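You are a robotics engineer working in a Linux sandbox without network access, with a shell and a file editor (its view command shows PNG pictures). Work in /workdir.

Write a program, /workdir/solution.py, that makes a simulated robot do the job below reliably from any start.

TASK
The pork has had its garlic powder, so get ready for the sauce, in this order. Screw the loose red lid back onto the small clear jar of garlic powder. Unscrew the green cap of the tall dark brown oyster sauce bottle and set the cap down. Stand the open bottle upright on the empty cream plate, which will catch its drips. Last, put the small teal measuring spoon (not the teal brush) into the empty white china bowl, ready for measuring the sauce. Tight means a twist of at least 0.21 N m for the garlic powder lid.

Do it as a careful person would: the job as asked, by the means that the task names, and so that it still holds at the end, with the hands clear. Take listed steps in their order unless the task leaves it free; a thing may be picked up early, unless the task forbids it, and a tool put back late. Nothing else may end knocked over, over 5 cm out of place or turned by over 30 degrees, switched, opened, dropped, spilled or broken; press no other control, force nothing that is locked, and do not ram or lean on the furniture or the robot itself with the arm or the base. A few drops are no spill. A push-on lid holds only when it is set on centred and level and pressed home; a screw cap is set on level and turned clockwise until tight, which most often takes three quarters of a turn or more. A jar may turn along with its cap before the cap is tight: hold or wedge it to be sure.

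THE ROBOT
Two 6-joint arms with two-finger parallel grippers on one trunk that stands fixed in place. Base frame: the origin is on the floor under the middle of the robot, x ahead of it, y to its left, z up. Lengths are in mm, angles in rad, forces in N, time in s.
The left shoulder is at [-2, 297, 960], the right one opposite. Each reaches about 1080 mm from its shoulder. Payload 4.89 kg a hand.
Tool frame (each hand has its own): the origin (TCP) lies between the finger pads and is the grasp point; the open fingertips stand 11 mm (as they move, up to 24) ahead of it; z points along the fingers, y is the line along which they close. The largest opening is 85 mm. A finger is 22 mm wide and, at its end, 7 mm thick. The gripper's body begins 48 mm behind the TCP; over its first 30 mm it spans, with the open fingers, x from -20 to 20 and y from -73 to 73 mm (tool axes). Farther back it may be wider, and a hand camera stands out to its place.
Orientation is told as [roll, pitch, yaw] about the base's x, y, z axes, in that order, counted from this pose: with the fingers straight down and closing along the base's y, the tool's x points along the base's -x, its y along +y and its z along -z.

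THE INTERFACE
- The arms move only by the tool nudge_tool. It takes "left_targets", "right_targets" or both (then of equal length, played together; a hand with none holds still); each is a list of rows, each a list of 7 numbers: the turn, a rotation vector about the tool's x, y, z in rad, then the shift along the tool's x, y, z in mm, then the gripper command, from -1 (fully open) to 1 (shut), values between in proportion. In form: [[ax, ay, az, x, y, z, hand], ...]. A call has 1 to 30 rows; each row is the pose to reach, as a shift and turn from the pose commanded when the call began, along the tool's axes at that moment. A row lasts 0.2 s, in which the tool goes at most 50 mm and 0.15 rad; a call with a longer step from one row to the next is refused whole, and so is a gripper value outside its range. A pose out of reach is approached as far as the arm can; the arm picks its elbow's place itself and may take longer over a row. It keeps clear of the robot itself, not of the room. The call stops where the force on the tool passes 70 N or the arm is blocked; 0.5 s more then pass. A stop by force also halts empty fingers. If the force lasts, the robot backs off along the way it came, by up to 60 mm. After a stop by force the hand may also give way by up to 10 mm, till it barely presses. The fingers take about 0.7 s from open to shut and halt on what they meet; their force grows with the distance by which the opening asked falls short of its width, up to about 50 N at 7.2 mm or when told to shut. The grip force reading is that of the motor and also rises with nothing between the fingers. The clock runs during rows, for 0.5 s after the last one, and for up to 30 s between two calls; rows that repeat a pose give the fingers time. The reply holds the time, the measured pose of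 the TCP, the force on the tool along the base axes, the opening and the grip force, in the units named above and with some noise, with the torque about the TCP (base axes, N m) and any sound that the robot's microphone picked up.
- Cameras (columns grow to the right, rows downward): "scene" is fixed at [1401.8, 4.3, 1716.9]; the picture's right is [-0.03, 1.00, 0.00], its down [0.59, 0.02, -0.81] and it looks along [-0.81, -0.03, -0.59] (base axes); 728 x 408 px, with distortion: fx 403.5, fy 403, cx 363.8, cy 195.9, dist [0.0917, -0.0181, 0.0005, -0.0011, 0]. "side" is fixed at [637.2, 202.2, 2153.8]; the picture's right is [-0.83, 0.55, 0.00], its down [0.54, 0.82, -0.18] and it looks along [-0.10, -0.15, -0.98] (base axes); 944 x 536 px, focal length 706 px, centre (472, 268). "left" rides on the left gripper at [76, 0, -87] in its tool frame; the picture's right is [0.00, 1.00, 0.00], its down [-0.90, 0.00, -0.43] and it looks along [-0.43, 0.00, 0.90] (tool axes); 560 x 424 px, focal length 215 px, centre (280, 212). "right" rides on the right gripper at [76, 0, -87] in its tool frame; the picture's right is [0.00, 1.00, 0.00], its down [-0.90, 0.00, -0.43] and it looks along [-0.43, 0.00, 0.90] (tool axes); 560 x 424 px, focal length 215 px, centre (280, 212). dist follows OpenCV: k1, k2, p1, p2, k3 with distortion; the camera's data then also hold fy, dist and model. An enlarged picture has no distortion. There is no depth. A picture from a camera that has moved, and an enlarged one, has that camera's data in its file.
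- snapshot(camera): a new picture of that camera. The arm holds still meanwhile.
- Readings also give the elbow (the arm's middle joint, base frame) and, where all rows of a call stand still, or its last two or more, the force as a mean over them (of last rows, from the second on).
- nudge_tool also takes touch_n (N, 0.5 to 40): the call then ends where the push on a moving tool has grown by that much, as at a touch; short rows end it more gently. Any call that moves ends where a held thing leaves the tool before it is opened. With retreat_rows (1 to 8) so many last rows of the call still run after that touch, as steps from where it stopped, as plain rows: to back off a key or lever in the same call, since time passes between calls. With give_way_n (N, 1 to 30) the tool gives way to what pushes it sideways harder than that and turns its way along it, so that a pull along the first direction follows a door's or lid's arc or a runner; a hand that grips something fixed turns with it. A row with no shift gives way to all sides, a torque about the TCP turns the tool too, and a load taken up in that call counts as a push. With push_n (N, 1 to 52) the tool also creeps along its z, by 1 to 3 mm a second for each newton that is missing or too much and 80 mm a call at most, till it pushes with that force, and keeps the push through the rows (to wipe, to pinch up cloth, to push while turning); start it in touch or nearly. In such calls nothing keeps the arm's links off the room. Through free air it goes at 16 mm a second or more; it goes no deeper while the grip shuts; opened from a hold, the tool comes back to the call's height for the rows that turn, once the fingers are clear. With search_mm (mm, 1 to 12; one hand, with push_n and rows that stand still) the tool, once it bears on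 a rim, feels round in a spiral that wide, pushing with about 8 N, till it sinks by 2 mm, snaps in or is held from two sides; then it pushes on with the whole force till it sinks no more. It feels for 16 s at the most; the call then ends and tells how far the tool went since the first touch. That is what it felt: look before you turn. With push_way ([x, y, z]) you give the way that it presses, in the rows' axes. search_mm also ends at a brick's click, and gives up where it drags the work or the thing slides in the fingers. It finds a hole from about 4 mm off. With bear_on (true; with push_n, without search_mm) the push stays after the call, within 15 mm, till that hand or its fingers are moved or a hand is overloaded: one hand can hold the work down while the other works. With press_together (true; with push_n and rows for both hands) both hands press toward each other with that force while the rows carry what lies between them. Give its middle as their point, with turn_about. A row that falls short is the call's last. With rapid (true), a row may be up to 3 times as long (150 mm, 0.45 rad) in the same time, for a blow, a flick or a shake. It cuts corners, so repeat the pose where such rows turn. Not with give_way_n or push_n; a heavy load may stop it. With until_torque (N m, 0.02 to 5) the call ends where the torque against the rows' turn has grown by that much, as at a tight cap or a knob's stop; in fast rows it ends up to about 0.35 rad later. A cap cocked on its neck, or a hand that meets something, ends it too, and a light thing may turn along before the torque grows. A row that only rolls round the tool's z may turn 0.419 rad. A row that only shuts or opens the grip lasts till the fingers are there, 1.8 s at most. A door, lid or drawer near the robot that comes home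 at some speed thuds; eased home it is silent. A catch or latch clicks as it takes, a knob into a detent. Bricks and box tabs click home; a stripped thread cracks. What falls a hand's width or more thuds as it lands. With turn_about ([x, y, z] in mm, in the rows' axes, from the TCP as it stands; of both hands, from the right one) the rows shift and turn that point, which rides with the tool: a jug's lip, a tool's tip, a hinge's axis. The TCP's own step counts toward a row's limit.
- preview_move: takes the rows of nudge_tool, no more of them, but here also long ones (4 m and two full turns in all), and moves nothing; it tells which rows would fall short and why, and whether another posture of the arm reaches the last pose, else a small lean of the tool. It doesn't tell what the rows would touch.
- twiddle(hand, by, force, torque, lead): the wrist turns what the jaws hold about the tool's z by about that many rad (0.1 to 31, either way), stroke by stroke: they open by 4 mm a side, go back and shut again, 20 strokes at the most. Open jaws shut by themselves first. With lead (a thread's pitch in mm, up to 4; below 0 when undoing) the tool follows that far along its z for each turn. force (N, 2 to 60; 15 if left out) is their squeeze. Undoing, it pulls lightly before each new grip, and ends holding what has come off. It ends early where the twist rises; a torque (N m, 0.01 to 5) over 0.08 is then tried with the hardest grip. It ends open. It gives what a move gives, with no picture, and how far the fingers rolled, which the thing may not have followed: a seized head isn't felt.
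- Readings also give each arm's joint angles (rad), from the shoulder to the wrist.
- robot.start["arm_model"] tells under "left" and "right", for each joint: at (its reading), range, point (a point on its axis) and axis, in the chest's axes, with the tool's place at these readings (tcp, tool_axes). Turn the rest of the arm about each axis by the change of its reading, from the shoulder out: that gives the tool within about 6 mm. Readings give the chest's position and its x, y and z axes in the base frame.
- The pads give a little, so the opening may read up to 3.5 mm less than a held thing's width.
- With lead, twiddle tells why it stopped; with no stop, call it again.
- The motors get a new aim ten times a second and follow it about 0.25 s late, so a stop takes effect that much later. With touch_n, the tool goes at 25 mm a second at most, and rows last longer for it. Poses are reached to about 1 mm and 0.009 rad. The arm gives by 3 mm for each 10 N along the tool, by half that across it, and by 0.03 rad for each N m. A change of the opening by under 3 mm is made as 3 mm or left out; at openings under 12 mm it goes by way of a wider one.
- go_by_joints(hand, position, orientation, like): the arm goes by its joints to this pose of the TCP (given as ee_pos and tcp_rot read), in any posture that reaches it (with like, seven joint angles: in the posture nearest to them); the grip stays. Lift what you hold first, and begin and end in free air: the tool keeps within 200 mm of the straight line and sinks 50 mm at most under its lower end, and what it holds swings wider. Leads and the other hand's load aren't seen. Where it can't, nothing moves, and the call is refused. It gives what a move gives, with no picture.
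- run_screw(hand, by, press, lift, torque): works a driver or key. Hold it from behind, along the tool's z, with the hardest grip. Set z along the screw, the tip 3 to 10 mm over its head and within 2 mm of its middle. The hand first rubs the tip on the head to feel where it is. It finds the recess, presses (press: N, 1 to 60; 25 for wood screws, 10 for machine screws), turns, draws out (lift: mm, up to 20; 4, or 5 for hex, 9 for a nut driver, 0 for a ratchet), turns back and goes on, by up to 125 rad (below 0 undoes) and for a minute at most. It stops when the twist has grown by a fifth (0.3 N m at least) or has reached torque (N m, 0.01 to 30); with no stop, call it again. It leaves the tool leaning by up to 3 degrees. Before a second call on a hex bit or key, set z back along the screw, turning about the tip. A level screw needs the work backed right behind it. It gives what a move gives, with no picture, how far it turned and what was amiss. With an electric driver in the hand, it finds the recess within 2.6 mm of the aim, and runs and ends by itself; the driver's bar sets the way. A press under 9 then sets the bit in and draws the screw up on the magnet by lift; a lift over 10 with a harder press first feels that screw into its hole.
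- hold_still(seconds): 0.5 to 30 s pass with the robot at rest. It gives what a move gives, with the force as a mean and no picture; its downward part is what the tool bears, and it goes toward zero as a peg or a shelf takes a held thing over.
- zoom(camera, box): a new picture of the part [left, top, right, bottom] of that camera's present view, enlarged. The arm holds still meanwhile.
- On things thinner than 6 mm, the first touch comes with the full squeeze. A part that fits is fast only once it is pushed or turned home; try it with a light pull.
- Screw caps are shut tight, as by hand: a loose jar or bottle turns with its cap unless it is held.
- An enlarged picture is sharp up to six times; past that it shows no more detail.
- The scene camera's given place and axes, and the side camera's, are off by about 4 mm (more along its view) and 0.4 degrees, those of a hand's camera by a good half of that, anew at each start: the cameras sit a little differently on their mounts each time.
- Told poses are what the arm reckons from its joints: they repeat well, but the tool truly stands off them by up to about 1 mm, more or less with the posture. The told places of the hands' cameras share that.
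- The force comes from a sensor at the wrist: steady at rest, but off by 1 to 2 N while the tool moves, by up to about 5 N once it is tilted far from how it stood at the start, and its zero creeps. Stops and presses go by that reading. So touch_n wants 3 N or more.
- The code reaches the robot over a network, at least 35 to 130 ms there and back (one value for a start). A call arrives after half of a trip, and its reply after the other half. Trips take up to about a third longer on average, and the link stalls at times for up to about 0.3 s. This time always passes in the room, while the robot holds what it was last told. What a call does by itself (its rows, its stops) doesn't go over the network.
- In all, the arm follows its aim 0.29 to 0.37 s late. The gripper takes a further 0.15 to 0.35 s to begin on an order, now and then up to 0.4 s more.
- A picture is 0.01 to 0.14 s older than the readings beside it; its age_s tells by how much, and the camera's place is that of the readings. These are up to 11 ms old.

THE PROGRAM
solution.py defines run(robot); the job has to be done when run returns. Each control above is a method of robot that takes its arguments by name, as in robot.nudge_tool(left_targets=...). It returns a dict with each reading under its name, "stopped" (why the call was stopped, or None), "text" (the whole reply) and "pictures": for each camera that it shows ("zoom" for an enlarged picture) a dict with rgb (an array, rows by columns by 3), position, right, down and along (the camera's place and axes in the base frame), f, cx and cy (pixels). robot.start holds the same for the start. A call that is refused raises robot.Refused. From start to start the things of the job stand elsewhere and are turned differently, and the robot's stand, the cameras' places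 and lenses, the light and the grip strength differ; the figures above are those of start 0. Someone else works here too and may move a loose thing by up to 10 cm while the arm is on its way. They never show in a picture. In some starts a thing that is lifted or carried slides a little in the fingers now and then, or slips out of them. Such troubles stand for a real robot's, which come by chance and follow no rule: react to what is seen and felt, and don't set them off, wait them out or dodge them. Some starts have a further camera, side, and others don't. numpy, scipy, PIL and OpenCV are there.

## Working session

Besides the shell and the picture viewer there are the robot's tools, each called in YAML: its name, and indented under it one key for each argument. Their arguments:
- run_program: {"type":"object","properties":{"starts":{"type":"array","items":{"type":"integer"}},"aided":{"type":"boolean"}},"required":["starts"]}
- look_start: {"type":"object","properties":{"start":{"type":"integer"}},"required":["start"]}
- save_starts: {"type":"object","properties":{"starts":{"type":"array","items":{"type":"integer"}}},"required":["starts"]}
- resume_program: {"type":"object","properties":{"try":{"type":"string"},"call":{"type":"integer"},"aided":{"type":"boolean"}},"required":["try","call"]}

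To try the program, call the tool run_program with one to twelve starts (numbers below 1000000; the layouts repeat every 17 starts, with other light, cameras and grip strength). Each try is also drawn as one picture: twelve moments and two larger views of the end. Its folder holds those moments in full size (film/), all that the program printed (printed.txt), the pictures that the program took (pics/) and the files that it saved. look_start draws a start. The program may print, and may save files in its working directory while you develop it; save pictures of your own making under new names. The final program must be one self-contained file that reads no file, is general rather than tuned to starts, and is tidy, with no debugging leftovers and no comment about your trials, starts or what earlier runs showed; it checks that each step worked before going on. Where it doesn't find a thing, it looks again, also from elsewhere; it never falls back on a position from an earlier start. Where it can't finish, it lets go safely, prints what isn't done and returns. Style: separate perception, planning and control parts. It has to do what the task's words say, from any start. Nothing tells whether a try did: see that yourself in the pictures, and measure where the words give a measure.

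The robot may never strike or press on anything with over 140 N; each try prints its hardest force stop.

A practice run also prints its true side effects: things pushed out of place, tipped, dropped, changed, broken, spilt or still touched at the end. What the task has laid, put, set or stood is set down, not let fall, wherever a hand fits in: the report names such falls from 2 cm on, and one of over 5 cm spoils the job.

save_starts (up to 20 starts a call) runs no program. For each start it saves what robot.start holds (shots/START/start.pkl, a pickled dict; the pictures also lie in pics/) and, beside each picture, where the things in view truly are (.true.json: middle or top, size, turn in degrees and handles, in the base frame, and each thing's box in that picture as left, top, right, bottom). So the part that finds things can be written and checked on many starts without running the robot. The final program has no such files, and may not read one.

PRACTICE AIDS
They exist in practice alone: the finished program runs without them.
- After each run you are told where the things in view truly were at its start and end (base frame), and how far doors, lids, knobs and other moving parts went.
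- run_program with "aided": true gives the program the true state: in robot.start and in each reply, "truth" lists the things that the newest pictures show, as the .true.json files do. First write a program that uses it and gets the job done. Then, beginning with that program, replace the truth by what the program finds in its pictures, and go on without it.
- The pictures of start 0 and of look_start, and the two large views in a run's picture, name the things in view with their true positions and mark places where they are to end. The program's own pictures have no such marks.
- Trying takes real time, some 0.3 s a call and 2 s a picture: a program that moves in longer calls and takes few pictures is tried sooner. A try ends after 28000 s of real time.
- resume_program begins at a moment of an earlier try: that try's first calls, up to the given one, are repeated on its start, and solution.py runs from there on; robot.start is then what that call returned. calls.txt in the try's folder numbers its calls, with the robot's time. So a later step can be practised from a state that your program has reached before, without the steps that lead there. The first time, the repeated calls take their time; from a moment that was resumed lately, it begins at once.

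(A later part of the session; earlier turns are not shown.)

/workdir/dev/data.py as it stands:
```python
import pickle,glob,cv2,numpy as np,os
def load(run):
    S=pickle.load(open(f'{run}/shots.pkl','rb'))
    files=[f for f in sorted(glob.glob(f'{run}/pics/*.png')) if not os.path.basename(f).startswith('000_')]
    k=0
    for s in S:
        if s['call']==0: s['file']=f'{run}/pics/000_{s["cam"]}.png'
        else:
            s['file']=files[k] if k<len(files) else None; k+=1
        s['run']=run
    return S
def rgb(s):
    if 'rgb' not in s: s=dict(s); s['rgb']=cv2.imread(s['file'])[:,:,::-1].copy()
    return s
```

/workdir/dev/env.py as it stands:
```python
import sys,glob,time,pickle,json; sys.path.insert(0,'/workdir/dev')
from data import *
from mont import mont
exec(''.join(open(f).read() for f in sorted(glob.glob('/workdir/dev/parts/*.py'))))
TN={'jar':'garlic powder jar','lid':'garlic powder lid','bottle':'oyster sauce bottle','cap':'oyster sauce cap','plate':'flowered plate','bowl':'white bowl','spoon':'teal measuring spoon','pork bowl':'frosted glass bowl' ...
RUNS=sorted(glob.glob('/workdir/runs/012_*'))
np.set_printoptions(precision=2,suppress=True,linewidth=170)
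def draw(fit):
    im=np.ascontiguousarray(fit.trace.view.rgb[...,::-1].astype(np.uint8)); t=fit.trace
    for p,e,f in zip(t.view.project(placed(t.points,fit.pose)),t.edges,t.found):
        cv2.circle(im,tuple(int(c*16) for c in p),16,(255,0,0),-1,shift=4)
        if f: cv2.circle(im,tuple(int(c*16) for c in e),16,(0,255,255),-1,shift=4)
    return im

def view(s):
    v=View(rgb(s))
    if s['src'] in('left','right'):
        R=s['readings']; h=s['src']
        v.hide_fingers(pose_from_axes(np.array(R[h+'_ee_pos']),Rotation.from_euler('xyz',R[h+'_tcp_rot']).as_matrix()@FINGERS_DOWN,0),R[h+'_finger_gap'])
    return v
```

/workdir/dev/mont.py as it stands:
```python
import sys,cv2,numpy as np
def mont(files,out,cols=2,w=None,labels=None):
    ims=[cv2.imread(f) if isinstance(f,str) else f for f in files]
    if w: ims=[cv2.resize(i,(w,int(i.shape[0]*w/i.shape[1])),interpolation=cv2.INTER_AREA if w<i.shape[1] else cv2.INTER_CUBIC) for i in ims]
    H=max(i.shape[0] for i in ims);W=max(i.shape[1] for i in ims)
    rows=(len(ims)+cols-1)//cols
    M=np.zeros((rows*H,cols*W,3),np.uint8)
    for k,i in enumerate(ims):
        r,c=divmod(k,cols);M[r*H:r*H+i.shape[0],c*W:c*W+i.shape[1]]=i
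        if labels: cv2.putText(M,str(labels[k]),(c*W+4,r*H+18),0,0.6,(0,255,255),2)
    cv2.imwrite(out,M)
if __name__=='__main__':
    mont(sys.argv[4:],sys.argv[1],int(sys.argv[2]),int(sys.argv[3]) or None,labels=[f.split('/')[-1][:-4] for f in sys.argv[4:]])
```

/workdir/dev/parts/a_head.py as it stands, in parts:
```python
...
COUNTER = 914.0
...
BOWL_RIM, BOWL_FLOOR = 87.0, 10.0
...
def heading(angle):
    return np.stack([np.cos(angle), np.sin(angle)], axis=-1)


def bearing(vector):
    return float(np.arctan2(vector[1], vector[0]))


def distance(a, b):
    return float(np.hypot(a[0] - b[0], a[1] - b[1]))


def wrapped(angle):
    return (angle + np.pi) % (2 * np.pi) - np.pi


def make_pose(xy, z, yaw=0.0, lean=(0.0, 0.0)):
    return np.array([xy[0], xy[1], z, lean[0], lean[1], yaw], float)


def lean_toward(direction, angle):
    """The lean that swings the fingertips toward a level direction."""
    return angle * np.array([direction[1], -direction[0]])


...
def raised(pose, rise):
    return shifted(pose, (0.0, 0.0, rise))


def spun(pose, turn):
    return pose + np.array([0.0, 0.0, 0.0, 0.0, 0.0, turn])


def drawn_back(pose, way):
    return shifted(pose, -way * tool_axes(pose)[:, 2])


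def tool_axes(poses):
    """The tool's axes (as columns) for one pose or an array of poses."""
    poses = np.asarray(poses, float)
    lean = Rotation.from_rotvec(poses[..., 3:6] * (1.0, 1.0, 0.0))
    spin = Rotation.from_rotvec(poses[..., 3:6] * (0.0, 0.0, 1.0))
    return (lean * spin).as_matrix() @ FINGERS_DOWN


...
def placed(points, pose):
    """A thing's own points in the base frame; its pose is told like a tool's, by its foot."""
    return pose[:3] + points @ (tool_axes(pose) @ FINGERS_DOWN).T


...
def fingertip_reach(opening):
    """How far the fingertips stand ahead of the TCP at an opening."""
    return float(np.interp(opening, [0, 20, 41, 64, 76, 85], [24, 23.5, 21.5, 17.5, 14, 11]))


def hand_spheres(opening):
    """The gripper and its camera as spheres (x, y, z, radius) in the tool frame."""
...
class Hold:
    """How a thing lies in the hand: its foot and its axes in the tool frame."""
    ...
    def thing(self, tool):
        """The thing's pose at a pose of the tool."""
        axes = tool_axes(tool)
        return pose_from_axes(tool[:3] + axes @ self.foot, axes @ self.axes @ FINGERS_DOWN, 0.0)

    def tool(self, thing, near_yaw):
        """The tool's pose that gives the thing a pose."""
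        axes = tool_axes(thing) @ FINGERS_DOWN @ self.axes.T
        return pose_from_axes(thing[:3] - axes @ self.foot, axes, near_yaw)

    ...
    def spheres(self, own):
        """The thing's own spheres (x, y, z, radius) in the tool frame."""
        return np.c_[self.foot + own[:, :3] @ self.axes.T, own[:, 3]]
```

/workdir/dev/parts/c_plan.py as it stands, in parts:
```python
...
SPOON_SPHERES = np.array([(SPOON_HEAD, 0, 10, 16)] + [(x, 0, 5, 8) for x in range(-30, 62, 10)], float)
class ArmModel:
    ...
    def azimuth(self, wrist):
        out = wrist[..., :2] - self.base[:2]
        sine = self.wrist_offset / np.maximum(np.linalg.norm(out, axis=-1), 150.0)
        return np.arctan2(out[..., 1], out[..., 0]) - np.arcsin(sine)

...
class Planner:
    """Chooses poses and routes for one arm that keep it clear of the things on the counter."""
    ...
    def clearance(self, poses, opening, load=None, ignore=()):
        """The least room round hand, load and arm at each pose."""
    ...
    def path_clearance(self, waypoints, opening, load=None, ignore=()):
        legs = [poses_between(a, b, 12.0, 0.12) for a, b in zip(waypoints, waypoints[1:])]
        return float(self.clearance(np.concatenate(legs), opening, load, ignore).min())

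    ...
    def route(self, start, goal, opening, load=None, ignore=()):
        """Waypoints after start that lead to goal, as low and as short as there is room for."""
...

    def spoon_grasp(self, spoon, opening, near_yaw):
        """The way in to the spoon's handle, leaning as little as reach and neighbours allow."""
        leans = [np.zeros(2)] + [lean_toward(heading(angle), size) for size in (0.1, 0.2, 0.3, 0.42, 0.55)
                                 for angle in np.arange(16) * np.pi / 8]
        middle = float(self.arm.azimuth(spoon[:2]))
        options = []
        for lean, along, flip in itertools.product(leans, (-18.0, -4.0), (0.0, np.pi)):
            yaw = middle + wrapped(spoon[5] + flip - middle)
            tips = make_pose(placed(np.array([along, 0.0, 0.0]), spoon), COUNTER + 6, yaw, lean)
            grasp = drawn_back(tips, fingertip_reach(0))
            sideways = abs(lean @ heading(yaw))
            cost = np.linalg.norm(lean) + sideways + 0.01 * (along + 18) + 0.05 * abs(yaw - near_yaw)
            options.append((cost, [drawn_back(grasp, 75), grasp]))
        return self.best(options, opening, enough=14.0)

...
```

```bash
cd /workdir; for r in 17 20; do grep -v "egg roll" runs/016_start$r/log.txt | sed -n '/find_band/,$p' | head -36 | cut -c1-215 | grep -v snapshot; echo ====; done; python3 - <<'E'
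import pickle,json
s=pickle.load(open('shots/0/start.pkl','rb')); print(s.keys())
import glob
print(glob.glob('shots/0/pics/*'))
print(json.load(open('shots/0/pics/000_scene.true.json')))
E
```

```text
## find_band (([754.84, 227.86]), ([ 752.,  229., 1066.]))
  [100] zoom right measure plate
## measure ('plate', ([748.84, 229.85, 914.  ,   0.  ,   0.  ,   0.  ]), 'sup', 0.84, 'truth', ([750., 230., 926.]), 'mount', ([-1.54,  0.49, -2.54]))
  [101] t172.6 l n11 p[379.7 380.4 1328.8] r[0.0 -0.002 -0.002] F[0.0 0.4 0.1] T[-0.06 0.02 0.01] g85.3/0.0   
  [102] t177.1 r n14 p[859.2 -286.2 1109.4] r[-0.004 -0.244 0.004] F[0.1 -0.4 -0.4] T[0.06 0.04 0.01] g84.7/0.1   
## watch {'bottle': [749.0, 230.0], 'jar': [484.0, -65.0], 'plate': [749.0, 230.0], 'bowl': [829.0, 11.0], 'pork bowl': [628.0, -326.0], 'cap': [665.0, -7.0]}
  [106] zoom right watch 
## locate (([ 853.13, -282.77,  914.  ,    0.  ,    0.  ,    0.02]), ([ 854., -283.,  917.]), ([ 891., -473.]))
## show failed spoon_grasp 'NoneType' object is not subscriptable
!! SETBACK no room for the hand at the spoon
## watch {'bottle': [749.0, 230.0], 'jar': [484.0, -65.0], 'plate': [749.0, 230.0], 'bowl': [829.0, 11.0], 'pork bowl': [628.0, -326.0], 'cap': [665.0, -7.0], 'brush': [891.0, -473.0]}
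  [110] zoom right watch 
## locate (([ 852.97, -282.89,  914.  ,    0.  ,    0.  ,    0.03]), ([ 854., -283.,  917.]), ([ 891., -470.]))
## show failed spoon_grasp 'NoneType' object is not subscriptable
!! SETBACK no room for the hand at the spoon
## watch {'bottle': [749.0, 230.0], 'jar': [484.0, -65.0], 'plate': [749.0, 230.0], 'bowl': [829.0, 11.0], 'pork bowl': [628.0, -326.0], 'cap': [665.0, -7.0], 'brush': [891.0, -470.0]}
  [114] zoom right watch 
## locate (([ 852.84, -282.73,  914.  ,    0.  ,    0.  ,    0.02]), ([ 854., -283.,  917.]), ([ 891., -473.]))
## show failed spoon_grasp 'NoneType' object is not subscriptable
!! SETBACK no room for the hand at the spoon
## watch {'bottle': [749.0, 230.0], 'jar': [484.0, -65.0], 'plate': [749.0, 230.0], 'bowl': [829.0, 11.0], 'pork bowl': [628.0, -326.0], 'cap': [665.0, -7.0], 'brush': [891.0, -473.0]}
  [118] zoom right watch 
## locate (([ 852.85, -282.71,  914.  ,    0.  ,    0.  ,    0.02]), ([ 854., -283.,  917.]), ([ 891., -473.]))
## show failed spoon_grasp 'NoneType' object is not subscriptable
====
## find_band (([749.04, 178.89]), ([ 747.,  180., 1066.]))
  [92] zoom right measure plate
## measure ('plate', ([749.2 , 178.84, 914.  ,   0.  ,   0.  ,   0.  ]), 'sup', 0.91, 'truth', ([750., 180., 926.]), 'mount', ([-2.82, -0.12, -3.06]))
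  [93] t158.9 l n11 p[380.1 379.5 1330.9] r[0.002 -0.002 0.0] F[-0.8 0.0 0.2] T[0.0 -0.11 0.0] g85.2/0.0   
  [94] t163.0 r n14 p[878.8 -304.1 1109.3] r[0.007 -0.248 -0.022] F[1.3 -0.8 0.9] T[0.08 0.19 0.04] g85.2/0.0   
## watch {'bottle': [749.0, 179.0], 'jar': [495.0, -73.0], 'plate': [749.0, 179.0], 'bowl': [827.0, -40.0], 'pork bowl': [626.0, -375.0], 'cap': [662.0, -59.0]}
  [98] zoom right watch 
## locate (([ 873.99, -310.14,  914.  ,    0.  ,    0.  ,    4.27]), ([ 875., -309.,  917.]), ([ 882., -533.]))
## spoon_grasp (([ 881.71, -293.88,  944.  ,    0.  ,    0.  ,    1.13]), 29.56358159902348)
  [99] t165.7 r n1 p[878.4 -303.9 1109.1] r[0.002 -0.25 -0.019] F[1.0 -0.6 0.4] T[0.07 0.16 0.03] g26.4/0.1   
  [100] t168.6 r n11 p[882.7 -292.0 1018.5] r[0.0 -0.002 1.131] F[-0.1 -0.4 -0.2] T[0.06 -0.03 0.01] g26.4/0.1   
  [101] zoom right spoon_grasp 
  [102] t169.7 r n2 p[882.4 -291.6 968.7] r[0.0 -0.002 1.129] F[-0.4 0.0 0.3] T[-0.01 -0.07 0.01] g26.4/0.0   
  [103] t173.0 r n12 p[882.5 -292.2 937.6] r[0.0 -0.002 1.129] F[0.3 0.2 0.8] T[0.0 0.02 0.0] g26.4/0.0 {'touch_n': 4.0} row 12 (right hand): touch 
  [104] t174.5 r n1 p[882.4 -292.1 938.1] r[0.0 -0.002 1.129] F[0.1 0.8 1.3] T[-0.06 0.05 0.0] g12.1/45.7   
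     truth teal measuring spoon [874.0, -309.0, 917.0] -> [874.0, -309.0, 998.0] {'yaw': -115.0, 'tilt': 5}
  [105] t176.4 r n6 p[882.6 -292.2 1018.6] r[0.0 -0.002 1.129] F[0.4 0.1 -0.6] T[-0.03 0.04 0.0] g12.1/45.6   
## show failed spoon_release 'NoneType' object is not subscriptable
!! SETBACK no pose with room for the right hand
## show failed spoon_release 'NoneType' object is not subscriptable
!! SETBACK no pose with room for the right hand
## show failed spoon_release 'NoneType' object is not subscriptable
!! SETBACK no pose with room for the right hand
## show failed spoon_release 'NoneType' object is not subscriptable
!! SETBACK no pose with room for the right hand
## show failed spoon_release 'NoneType' object is not subscriptable
!! SETBACK no pose with room for the right hand
     truth teal measuring spoon [874.0, -309.0, 998.0] -> [663.0, -57.0, 943.0] {'yaw': -137.0, 'tilt': 5}
  [107] t181.9 r n18 p[676.7 -44.1 963.8] r[0.005 -0.007 0.754] F[0.3 0.0 -0.1] T[0.01 0.03 0.02] g12.1/46.0   
     truth teal measuring spoon [663.0, -57.0, 943.0] -> [663.0, -57.0, 931.0] {'yaw': -137.0, 'tilt': 5}
  [108] t183.7 r n13 p[677.0 -44.0 952.0] r[0.005 -0.005 0.754] F[0.5 0.1 0.7] T[-0.03 0.02 0.0] g12.1/45.6 {'touch_n': 4.0} row 6 (right hand): touch 
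     truth teal measuring spoon [663.0, -57.0, 931.0] -> [663.0, -57.0, 925.0] {'yaw': -137.0, 'tilt': 0}
====
dict_keys(['stopped', 'text', 't', 'left_ee_pos', 'left_tcp_rot', 'left_ft_force', 'left_ft_torque', 'left_finger_gap', 'left_grip_force', 'left_joint angles', 'left_elbow', 'right_ee_pos', 'right_tcp_rot', 'right_ft_force', 'right_ft_torque', 'right_finger_gap', 'right_grip_force', 'right_joint angles', 'right_elbow', 'chest position', 'chest axes', 'pictures', 'arm_model'])
['shots/0/pics/000_scene.png', 'shots/0/pics/000_left.json', 'shots/0/pics/000_left.png', 'shots/0/pics/000_side.true.json', 'shots/0/pics/000_scene.json', 'shots/0/pics/000_scene.true.json', 'shots/0/pics/000_right.true.json', 'shots/0/pics/000_right.png', 'shots/0/pics/000_left.true.json', 'shots/0/pics/000_side.json', 'shots/0/pics/000_right.json', 'shots/0/pics/000_side.png']
{'time_s': 0.0, 'things': [{'name': 'garlic powder jar', 'centre': [485.0, -65.0, 970.0], 'size': [66.0, 66.0, 112.0], 'yaw': 105.0, 'tilt': 0, 'foot_top_z': [914.0, 1026.0], 'box': [338, 192, 363, 234]}, {'name': 'oyster sauce bottle', 'centre': [469.0, 41.0, 1061.0], 'size': [84.0, 84.0, 294.0], 'yaw': -1.0, 'tilt': 0, 'foot_top_z': [914.0, 1208.0], 'box': [373, 144, 403, 232]}, {'name': 'flowered plate', 'centre': [750.0, 230.0, 926.0], 'size': [200.0, 200.0, 24.0], 'yaw': 90.0, 'tilt': 0, 'foot_top_z': [914.0, 938.0], 'box': [424, 265, 511, 334]}, {'name': 'teal measuring spoon', 'centre': [854.0, -283.0, 917.0], 'size': [130.0, 31.0, 14.0], 'yaw': 1.0, 'tilt': 5, 'foot_top_z': [904.0, 930.0], 'handles': [[876.0, -282.0, 919.0]], 'box': [232, 305, 255, 360]}, {'name': 'white bowl', 'centre': [825.0, 10.0, 957.0], 'size': [164.0, 160.0, 87.0], 'yaw': 90.0, 'tilt': 0, 'foot_top_z': [914.0, 1001.0], 'box': [337, 273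, 412, 344]}, {'name': 'oyster sauce cap', 'centre': [469.0, 41.0, 1204.0], 'size': [41.0, 41.0, 14.0], 'yaw': -1.0, 'tilt': 0, 'foot_top_z': [1197.0, 1211.0], 'box': [383, 134, 398, 146]}]}
```

```bash
cd /workdir/dev; cat > layouts.py <<'E'
from env import *
def layout(n):
    st=pickle.load(open(f'/workdir/shots/{n}/start.pkl','rb')); T={}
    for f in glob.glob(f'/workdir/shots/{n}/pics/*.true.json'):
        for x in json.load(open(f))['things']: T[x['name']]=x
    P={k:np.array(T[TN[k]]['centre'][:2]) for k in('jar','bottle','plate','bowl')}
    P['lid']=P['bowl']+(-165,-20); P['pork bowl']=P['bowl']+(-201,-340); P['brush']=P['bowl']+(66,-483)
    s=T[TN['spoon']]; yaw=np.radians(s['yaw'])
    spoon=make_pose(s['centre'],COUNTER,yaw)
    pl={h:Planner(st['arm_model'][h],np.array(st['chest position']),P) for h in('left','right')}
    return P,spoon,pl
E
cat > t_pl.py <<'E'
from layouts import *
P,sp,pl=layout(0); p=pl['right']; a=p.arm
print(a.base,a.upper,a.fore,a.fore_offset,a.wrist_offset,a.wrist_length,a.tool_length)
for lean in (0,.1,.2,.3,.42,.55):
  for az in (0,.5,-.5,1):
    tips=make_pose(placed(np.array([-18,0,0.]),sp),COUNTER+6,sp[5],lean_toward(heading(az),lean)); g=drawn_back(tips,24)
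    print(lean,az,p.clearance([g,drawn_back(g,75)],26))
hold=Hold(make_pose(placed(np.array([-18,0,0.]),sp),938,sp[5]),sp)
for yaw in np.arange(8)*np.pi/4:
  for tilt in (.4,.15):
    spoon=make_pose(P['bowl']+10*heading(yaw),COUNTER+BOWL_FLOOR+49*np.sin(tilt)-4,yaw,lean_toward(heading(yaw),tilt))
    low=hold.tool(spoon,0.5); print(round(yaw,2),tilt,low,p.clearance([low,raised(low,99)],24),p.clearance([low],24,ignore=('bottle',)))
E
python3 t_pl.py
```

```text
[  59.9 -420.1  960. ] 424.99962016180825 391.9756516716216 7.034119999999997 133.98240000000007 99.99016 242.0749099999999
0 0 [-29.  26.]
0 0.5 [-29.  26.]
0 -0.5 [-29.  26.]
0 1 [-29.  26.]
0.1 0 [-29.39  15.13]
0.1 0.5 [-29.96  16.18]
0.1 -0.5 [-27.09  17.29]
0.1 1 [-27.6   19.67]
0.2 0 [-36.31   2.93]
0.2 0.5 [-34.59   3.49]
0.2 -0.5 [-34.33   7.37]
0.2 1 [-29.59  10.28]
0.3 0 [-32.96  -9.02]
0.3 0.5 [-32.15  -9.37]
0.3 -0.5 [-31.52  -2.14]
0.3 1 [-36.42   1.14]
0.42 0 [-47.64 -22.86]
0.42 0.5 [-46.43 -20.53]
0.42 -0.5 [-33.3 -17.1]
0.42 1 [-30.91  -9.61]
0.55 0 [-50.94 -36.85]
0.55 0.5 [-50.94 -36.62]
0.55 -0.5 [-44.01 -35.95]
0.55 1 [-41.63 -23.47]
0.0 0.4 [809.07  10.   954.18   0.    -0.4    0.  ] [-10.3   52.47] [-10.3]
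0.0 0.15 [813.62  10.   948.36   0.    -0.15   0.  ] [-3.26 49.54] [-3.26]
0.79 0.4 [813.74  -1.26 954.18   0.28  -0.28   0.79] [-10.3   52.47] [-10.3]
0.79 0.15 [816.95   1.95 948.36   0.11  -0.11   0.79] [-3.26 49.54] [-3.26]
1.57 0.4 [825.    -5.93 954.18   0.4    0.     1.57] [-10.3   52.47] [-10.3]
1.57 0.15 [825.    -1.38 948.36   0.15   0.     1.57] [   -3.26 -1000.  ] [-3.26]
2.36 0.4 [836.26  -1.26 954.18   0.28   0.28   2.36] [-1000. -1000.] [-1000.]
2.36 0.15 [833.05   1.95 948.36   0.11   0.11   2.36] [-1000. -1000.] [-1000.]
3.14 0.4 [840.93  10.   954.18   0.     0.4    3.14] [-1000. -1000.] [-1000.]
3.14 0.15 [836.38  10.   948.36   0.     0.15   3.14] [-1000. -1000.] [-1000.]
3.93 0.4 [836.26  21.26 954.18  -0.28   0.28  -2.36] [-1000. -1000.] [-1000.]
3.93 0.15 [833.05  18.05 948.36  -0.11   0.11  -2.36] [-1000. -1000.] [-1000.]
4.71 0.4 [825.    25.93 954.18  -0.4    0.    -1.57] [-1000. -1000.] [-1000.]
4.71 0.15 [825.    21.38 948.36  -0.15   0.    -1.57] [-1000. -1000.] [-1000.]
5.5 0.4 [813.74  21.26 954.18  -0.28  -0.28  -0.79] [-10.3   52.47] [-10.3]
5.5 0.15 [816.95  18.05 948.36  -0.11  -0.11  -0.79] [   -3.26 -1000.  ] [-3.26]
```

```bash
cd /workdir/dev; python3 - <<'E'
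p='parts/c_plan.py'; s=open(p).read()
old=s[s.index("    def spoon_grasp("):]
new='''    def spoon_grasp(self, spoon, bowl, opening, near_yaw):
        """The way in to the spoon's handle, in the plainest grasp that can also lay it in the bowl."""
        middle, options = float(self.arm.azimuth(spoon[:2])), []
        for flip, askew, along, pitch, roll in itertools.product(
                (np.pi, 0.0), (0.0, -0.15, 0.15, -0.3, 0.3), (-12.0, 6.0, 22.0),
                (0.0, -0.15, 0.15, -0.3, 0.3, -0.45, 0.45), (0.0, -0.1, 0.1, -0.2, 0.2)):
            yaw = middle + wrapped(spoon[5] + flip + askew - middle)
            tips = make_pose(placed(np.array([along, 0.0, 0.0]), spoon), COUNTER + 1, yaw,
                             lean_toward(heading(spoon[5]), pitch) + roll * heading(spoon[5]))
            cost = 1.5 * abs(askew) + 0.006 * along + abs(pitch) + 3 * abs(roll) + 0.03 * abs(yaw - near_yaw)
            options.append((cost, askew, drawn_back(tips, fingertip_reach(0))))
        options.sort(key=lambda option: option[0])
        grasps = np.array([grasp for _, _, grasp in options])
        rooms = np.min([self.clearance([drawn_back(grasp, way) for grasp in grasps], opening)
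                        for way in (0, 25, 50, 75)], axis=0)
        for margin in (14.0, 8.0, 2.0):
            for (_, askew, grasp), room in zip(options, rooms):
                hold = Hold(spun(grasp, -askew), spoon)
                if room >= margin and self.spoon_release(bowl, hold, opening, grasp[5], min(margin, 9.0)):
                    return drawn_back(grasp, 75), grasp, hold
        return None

    def spoon_release(self, bowl, hold, opening, near_yaw, margin=1.0):
        """The way down into the bowl, head first, the handle rising toward the wall."""
        middle, costs, lows = float(self.arm.azimuth(bowl)), [], []
        for yaw, tilt in itertools.product(np.arange(16) * np.pi / 8, (0.42, 0.3, 0.18)):
            spoon = make_pose(bowl + 22 * tilt * heading(yaw), COUNTER + BOWL_FLOOR + 49 * np.sin(tilt), yaw,
                              lean_toward(heading(yaw), tilt))
            lows.append(hold.tool(spoon, middle))
            costs.append(3 * (0.42 - tilt) + 0.1 * abs(lows[-1][5] - near_yaw))
        lows = np.array(lows)
        rooms = np.min([self.clearance(raised(lows, rise), opening) for rise in (0, 30, 60, BOWL_RIM + 12)], axis=0)
        best = np.argmin(np.array(costs) - 0.1 * np.minimum(rooms, 12.0))
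        return (raised(lows[best], BOWL_RIM + 12), lows[best]) if rooms[best] >= margin else None
'''
s=s.replace(old,new); open(p,'w').write(s)
E
cat > t_pl.py <<'E'
from layouts import *
for n in range(17):
    P,sp,pl=layout(n); p=pl['right']; P['bottle']=P['plate']; t=time.time()
    r=p.spoon_grasp(sp,P['bowl'],26,0.)
    if r is None: print(n,'NONE',sp[:2],sp[5]); continue
    a,g,hold=r; rel=p.spoon_release(P['bowl'],hold,26,g[5]); d=heading(sp[5])
    print(n,sp[:2],f'yaw {wrapped(g[5]-sp[5]):.2f} along {-hold.foot@hold.axes[:,0]:.0f} lean {g[3:5]@lean_toward(d,1):.2f} {g[3:5]@d:.2f} room {p.path_clearance([a,g],26):.0f} | rel',rel[1][3:],f'tilt {np.linalg.norm(hold.thing(rel[1])[3:5]):.2f} room {p.path_clearance(rel,26):.0f}',p.route(a,rel[0],12,hold.spheres(SPOON_SPHERES)) is not None,f'{time.time()-t:.1f}s')
E
python3 t_pl.py
```

```text
0 [ 854. -283.] yaw -2.84 along 22 lean 0.00 0.00 room 27 | rel [ 0.3  -0.3  -2.36] tilt 0.42 room 13 True 0.7s
1 [ 788. -178.] yaw -0.30 along 26 lean -0.15 0.10 room 11 | rel [-0.01 -0.29 -0.37] tilt 0.42 room 9 True 0.7s
2 [ 857. -357.] yaw 2.84 along 26 lean -0.15 -0.10 room 11 | rel [-0.2  -0.21  2.73] tilt 0.42 room 9 True 7.9s
3 [ 875. -309.] yaw -3.14 along 22 lean 0.00 0.00 room 16 | rel [-0.3  -0.3   2.36] tilt 0.42 room 13 True 0.5s
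4 [ 817. -381.] yaw 0.00 along -8 lean -0.15 -0.00 room 4 | rel [-0.25 -0.1  -1.18] tilt 0.42 room 3 True 5.3s
5 NONE [ 785. -318.] 2.478367537831948
6 NONE [ 809. -294.] -1.6231562043547265
7 [ 925. -284.] yaw -3.14 along 22 lean -0.00 -0.10 room 26 | rel [ 0.42 -0.1  -1.59] tilt 0.42 room 6 True 5.8s
8 NONE [ 809. -388.] -1.8325957145940461
9 NONE [ 813. -224.] -1.4660765716752369
10 NONE [ 837. -384.] -2.007128639793479
11 [ 855. -370.] yaw -3.14 along 22 lean 0.00 0.00 room 17 | rel [ 0.3  -0.3  -2.36] tilt 0.42 room 13 True 0.5s
12 NONE [ 763. -263.] -1.3089969389957472
13 [ 964. -324.] yaw -3.14 along 10 lean -0.15 0.10 room 6 | rel [-0.01 -0.29  2.77] tilt 0.42 room 3 True 4.5s
14 NONE [ 890. -293.] -2.8623399732707004
15 [ 858. -246.] yaw -3.14 along 22 lean 0.00 0.00 room 33 | rel [-0.16 -0.39  2.75] tilt 0.42 room 13 True 0.4s
16 [ 805. -301.] yaw 2.99 along 32 lean -0.45 0.10 room 3 | rel [-0.05 -0.09  0.81] tilt 0.42 room 9 True 0.5s
```

```bash
cd /workdir/dev; cat > t_pl2.py <<'E'
from layouts import *
P,sp,pl=layout(0); p=pl['right']; P['bottle']=P['plate']
sp=make_pose((0,0),COUNTER,0)
def grasp(sp,flip,along,pitch,roll,askew=0):
    tips=make_pose(placed(np.array([along,0,0.]),sp),COUNTER+1,wrapped(sp[5]+flip+askew),lean_toward(heading(sp[5]),pitch)+roll*heading(sp[5])); return drawn_back(tips,24)
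hs=hand_spheres(26)
for flip in (np.pi,0):
  for along in (-25,-12,6,22,40):
    row=[]
    for pitch in (-.45,-.3,-.15,0,.15,.3):
      o=[]
      for tilt in (.42,.25,.1):
        hold=Hold(grasp(sp,flip,along,pitch,0),sp); yaw=flip+.3
        spoon=make_pose(P['bowl']+22*tilt*heading(yaw),COUNTER+BOWL_FLOOR+49*np.sin(tilt),yaw,lean_toward(heading(yaw),tilt))
        low=hold.tool(spoon,.5); c=low[:3]+hs[:,:3]@tool_axes(low).T; r=p.room(c,hs[:,3],('bottle','plate')); o.append(f'{r.min():3.0f}/{r.argmin():<2d}')
      row.append(' '.join(o))
    print(f'{flip:.0f} {along:3d}',' | '.join(row))
print(np.c_[np.arange(len(hs)),hs][[0,1,2,3,4,5,16,17,18,19,20,21,22,23]])
for n in (2,4,5,6,8,9,10,12,13,14,16):
    P,sp,pl=layout(n); p=pl['right']; P['bottle']=P['plate']; res=[]
    for flip,askew,along,pitch,roll in itertools.product((np.pi,0),(0,-.3,.3),(-25,-12,6,22,40),(-.45,-.3,-.15,0,.15,.3,.45),(-.3,-.2,-.1,0,.1,.2,.3)):
        res.append((flip,askew,along,pitch,roll))
    G=np.array([grasp(sp,f,a,pi,r,k) for f,k,a,pi,r in res]); room=np.minimum(p.clearance(G,26),p.clearance([drawn_back(g,60) for g in G],26))
    res=np.array(res); out=[]
    for rl in (0,.1,.2,.3):
        m=np.abs(res[:,4])<=rl+1e-6; i=np.flatnonzero(m)[np.argmax(room[m])]; out.append(f'{room[i]:.0f} {res[i]}')
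    print(n,f'd {distance(sp,P["pork bowl"]):.0f} rel {np.degrees(wrapped(sp[5]-bearing(sp[:2]-P["pork bowl"]))):.0f}',*out)
E
python3 t_pl2.py
```

```text
3 -25   4/30  -1/0  -19/0  |  -4/3    1/22  -5/0  | -15/3   -9/3   -2/30 | -18/3  -18/3  -14/3  | -16/22 -14/3  -20/3  | -25/4  -19/22 -17/22
3 -12   9/30   3/0   -7/0  |   7/30   5/22  -3/0  |  -5/3    3/22   1/30 | -17/3  -10/3   -2/3  | -22/3  -20/3  -14/3  | -18/22 -18/3  -23/3 
3   6  11/26   2/22 -10/30 |  12/18   6/22  -3/30 |  12/22   7/22   1/30 |  -0/3    5/22   2/30 |  -9/3   -3/3    0/30 | -15/3  -11/3   -6/3 
3  22  11/26  -1/18 -11/22 |  12/18   0/18  -7/22 |  13/18   1/18  -2/30 |  13/18   2/18   0/18 |   4/2    4/18   1/26 | -11/2   -5/2    0/30
3  40   1/26  -6/20 -12/26 |   2/18  -2/20 -10/18 |   3/18   2/20  -9/18 |   4/18   2/16  -8/18 |   5/18   1/16  -8/18 |   0/2   -0/16  -7/18
0 -25   4/22   2/22  -0/22 |   1/22   1/30   0/22 |  -5/22  -3/30  -2/22 | -10/22  -8/30  -6/22 | -16/22 -14/22 -13/22 | -25/4  -19/22 -17/22
0 -12   9/22   3/22  -3/22 |   7/22   5/30   1/22 |   3/22   3/30   1/22 |  -3/30  -2/30  -1/22 | -11/30  -9/30  -7/22 | -18/22 -16/22 -14/22
0   6  11/16  -6/3  -19/3  |  12/24   6/30  -9/3  |   9/0    7/30   1/22 |  -1/0    2/0    2/22 |  -1/30  -3/0   -4/0  | -10/22  -7/30  -5/22
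0  22  11/16  -4/3  -12/3  |  12/24   0/24 -14/3  |  13/24   1/24  -6/3  |  -2/0    2/24   0/24 | -11/0  -10/0   -5/0  |  -6/0  -11/0  -17/0 
0  40   1/16  -6/28 -12/24 |   2/24  -2/28 -10/16 |   3/24   2/28  -9/16 |   4/24   2/18  -8/16 | -12/0   -6/0   -8/16 | -22/0  -24/0  -19/0 
[[   0.     76.      0.    -87.     24.  ]
 [   1.     50.      0.   -100.     17.  ]
 [   2.    -38.      0.    -88.     22.  ]
 [   3.    -38.      0.    -58.     17.  ]
 [   4.      0.      0.    -68.     27.  ]
 [   5.      0.      0.    -92.     41.  ]
 [  16.     -6.    -17.     16.93    6.  ]
 [  17.     -6.    -17.      6.93    6.  ]
 [  18.      6.    -17.     16.93    6.  ]
 [  19.      6.    -17.      6.93    6.  ]
 [  20.      0.    -22.     -7.07   13.  ]
 [  21.      0.    -26.    -25.07   16.  ]
 [  22.      0.    -52.25  -58.     18.  ]
 [  23.      0.    -36.25  -72.     21.  ]]
2 d 244 rel -113 52 [  3.14   0.   -25.     0.45   0.  ] 57 [  0.   -0.3 -25.    0.3  -0.1] 57 [  0.   -0.3 -25.    0.3  -0.1] 57 [  0.   -0.3 -25.    0.3  -0.1]
4 d 243 rel -84 18 [  3.14  -0.3  -25.     0.45   0.  ] 31 [  3.14  -0.3  -25.     0.45  -0.1 ] 38 [  3.14  -0.3  -25.     0.45  -0.2 ] 44 [  3.14  -0.3  -25.     0.45  -0.3 ]
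5 d 220 rel 126 32 [  0.    0.  -12.    0.3   0. ] 37 [  0.    0.  -25.    0.3   0.1] 43 [  0.    0.3 -12.    0.3   0.2] 50 [  0.     0.3  -25.     0.15   0.3 ]
6 d 188 rel -104 0 [  0.    -0.3  -25.     0.45   0.  ] 11 [  0.    -0.3  -25.     0.45  -0.1 ] 12 [  0.   -0.3 -25.    0.3  -0.2] 12 [  0.   -0.3 -25.    0.3  -0.2]
8 d 185 rel -103 -4 [  0.    -0.3  -25.     0.45   0.  ] 7 [  0.    -0.3  -25.     0.45  -0.1 ] 7 [  0.   -0.3 -25.    0.3  -0.2] 7 [  0.   -0.3 -25.    0.3  -0.2]
9 d 217 rel -113 24 [  3.14   0.3  -25.     0.45   0.  ] 30 [  3.14   0.   -12.     0.45  -0.1 ] 30 [  3.14   0.   -12.     0.45  -0.1 ] 30 [  3.14   0.   -12.     0.45  -0.1 ]
10 d 213 rel -114 32 [  0.     0.   -25.     0.45   0.  ] 32 [  0.     0.   -25.     0.45   0.  ] 32 [  0.     0.   -25.     0.45   0.  ] 32 [  0.     0.   -25.     0.45   0.  ]
12 d 201 rel -95 2 [  0.    -0.3  -25.     0.45   0.  ] 11 [  0.    -0.3  -25.     0.45  -0.1 ] 11 [  0.    -0.3  -12.     0.45  -0.2 ] 22 [  3.14  -0.3  -25.     0.45  -0.3 ]
13 d 295 rel -108 -1000 [  3.14   0.   -25.    -0.45   0.  ] 56 [  0.    -0.3  -25.    -0.15   0.1 ] 56 [  0.    -0.3  -25.    -0.15   0.1 ] 56 [  0.    -0.3  -25.    -0.15   0.1 ]
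14 d 233 rel 174 29 [  0.    0.3 -25.    0.    0. ] 30 [  0.    0.3 -25.    0.    0.1] 31 [  0.    0.3 -25.    0.    0.2] 33 [  0.    0.3 -25.    0.    0.3]
16 d 183 rel 73 7 [ 3.14  0.   40.   -0.45  0.  ] 15 [ 3.14 -0.3  40.   -0.45  0.1 ] 15 [ 3.14 -0.3  40.   -0.45  0.1 ] 15 [ 3.14 -0.3  40.   -0.45  0.1 ]
```

```bash
cd /workdir/dev; cat > t_cup.py <<'E'
from env import *
ims=[]
for r in RUNS:
    S=load(r); T=S[-1]['truth']
    if r==RUNS[0]:
        for k,v in T.items(): print(k,v['centre'],v['size'],v.get('yaw'),v.get('tilt'))
        print([(s['tag'],s['cam']) for s in S])
    b=np.array(T['white bowl']['centre'][:2])
    print(r[-2:],{k:(np.array(T[k]['centre'][:2])-b).tolist() for k in T if 'brush' in k or 'corn' in k or 'board' in k or 'carrot' in k})
    s=[s for s in S if 'spoon' in s['tag'] and s['cam']=='right']
    if s: ims.append(rgb(s[0])['rgb'][...,::-1])
mont(ims,'../view/m.png',3,520)
E
python3 t_cup.py
```

```text
garlic powder jar [485.0, -65.0, 970.0] [66.0, 66.0, 112.0] 105.0 0
oyster sauce bottle [469.0, 41.0, 1061.0] [84.0, 84.0, 294.0] -1.0 0
flowered plate [750.0, 230.0, 926.0] [200.0, 200.0, 24.0] 90.0 0
teal measuring spoon [854.0, -283.0, 917.0] [130.0, 31.0, 14.0] 1.0 5
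white bowl [825.0, 10.0, 957.0] [164.0, 160.0, 87.0] 90.0 0
oyster sauce cap [469.0, 41.0, 1204.0] [41.0, 41.0, 14.0] -1.0 0
frosted glass bowl [624.0, -330.0, 992.0] [338.0, 333.0, 125.0] 90.0 0
garlic powder lid [660.0, -10.0, 922.0] [64.0, 64.0, 16.0] 90.0 0
cutting board [566.0, -322.0, 922.0] [442.0, 300.0, 17.0] 98.0 0
egg roll [1030.0, -68.0, 932.0] [110.0, 32.0, 28.0] -180.0 8
steel tray [1030.0, -20.0, 923.0] [300.0, 220.0, 18.0] 90.0 0
kitchen scale [1000.0, 320.0, 923.0] [170.0, 220.0, 18.0] 90.0 0Traceback (most recent call last):
  File "/workdir/dev/t_cup.py", line 6, in <module>
    for k,v in T.items(): print(k,v['centre'],v['size'],v.get('yaw'),v.get('tilt'))
                                              ~^^^^^^^^
KeyError: 'size'
```

View /workdir/view/m.png

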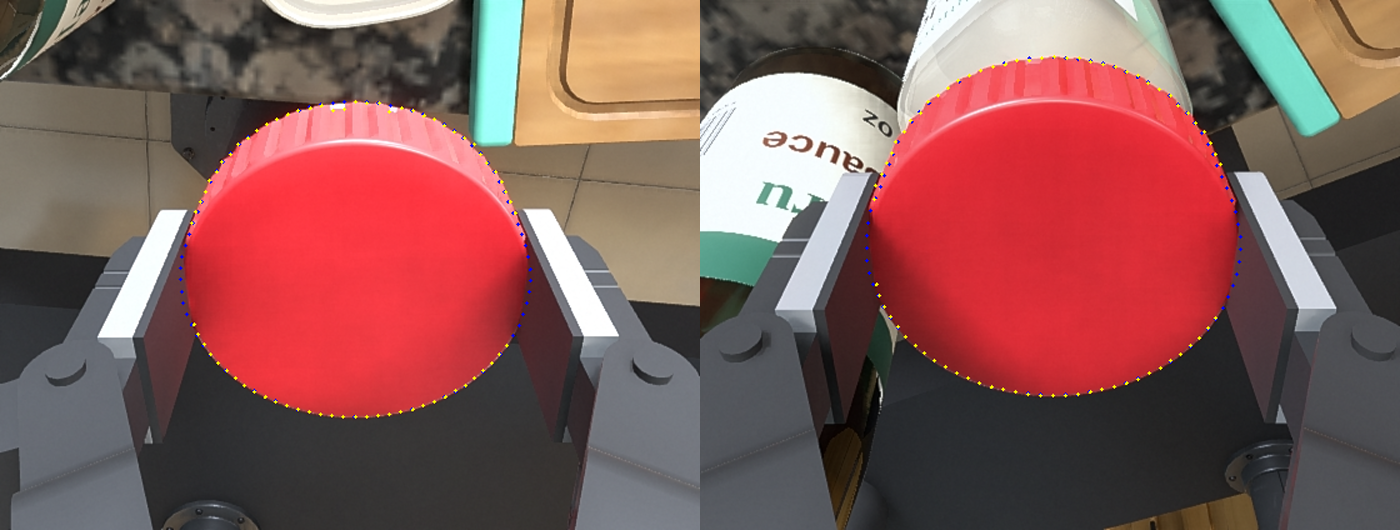

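```bash
cd /workdir && wc -l dev/parts/*.py dev/*.py && ls runs
```

```text
   175 dev/parts/a_head.py
   495 dev/parts/b_see.py
   242 dev/parts/c_plan.py
   135 dev/parts/d_ctl.py
   561 dev/parts/e_job.py
     5 dev/build.py
    31 dev/collect.py
    14 dev/data.py
    42 dev/dev_run.py
    27 dev/e1.py
    37 dev/e2.py
    19 dev/e3.py
    23 dev/e4.py
    27 dev/e5.py
    29 dev/e6.py
    20 dev/env.py
    39 dev/hooks.py
    31 dev/kin.py
    11 dev/layouts.py
    56 dev/lib0.py
    13 dev/mont.py
    14 dev/t_band.py
    27 dev/t_cal.py
     9 dev/t_coarse.py
    12 dev/t_cup.py
    10 dev/t_h2.py
    10 dev/t_held.py
     7 dev/t_pl.py
    27 dev/t_pl2.py
     7 dev/t_red.py
     6 dev/t_show.py
    10 dev/t_sp.py
    57 dev/t_tune.py
    15 dev/x_tight.py
  2243 total
002_start0
003_start0
004_start0
005_start0
006_start0
007_start0
008_start0
009_start0
010_start6
010_start7
011_start6
011_start7
012_start17
012_start18
012_start19
012_start20
012_start21
012_start22
012_start23
012_start24
012_start25
013_start17
014_start17
015_start17
016_start17
016_start18
016_start19
016_start20
```

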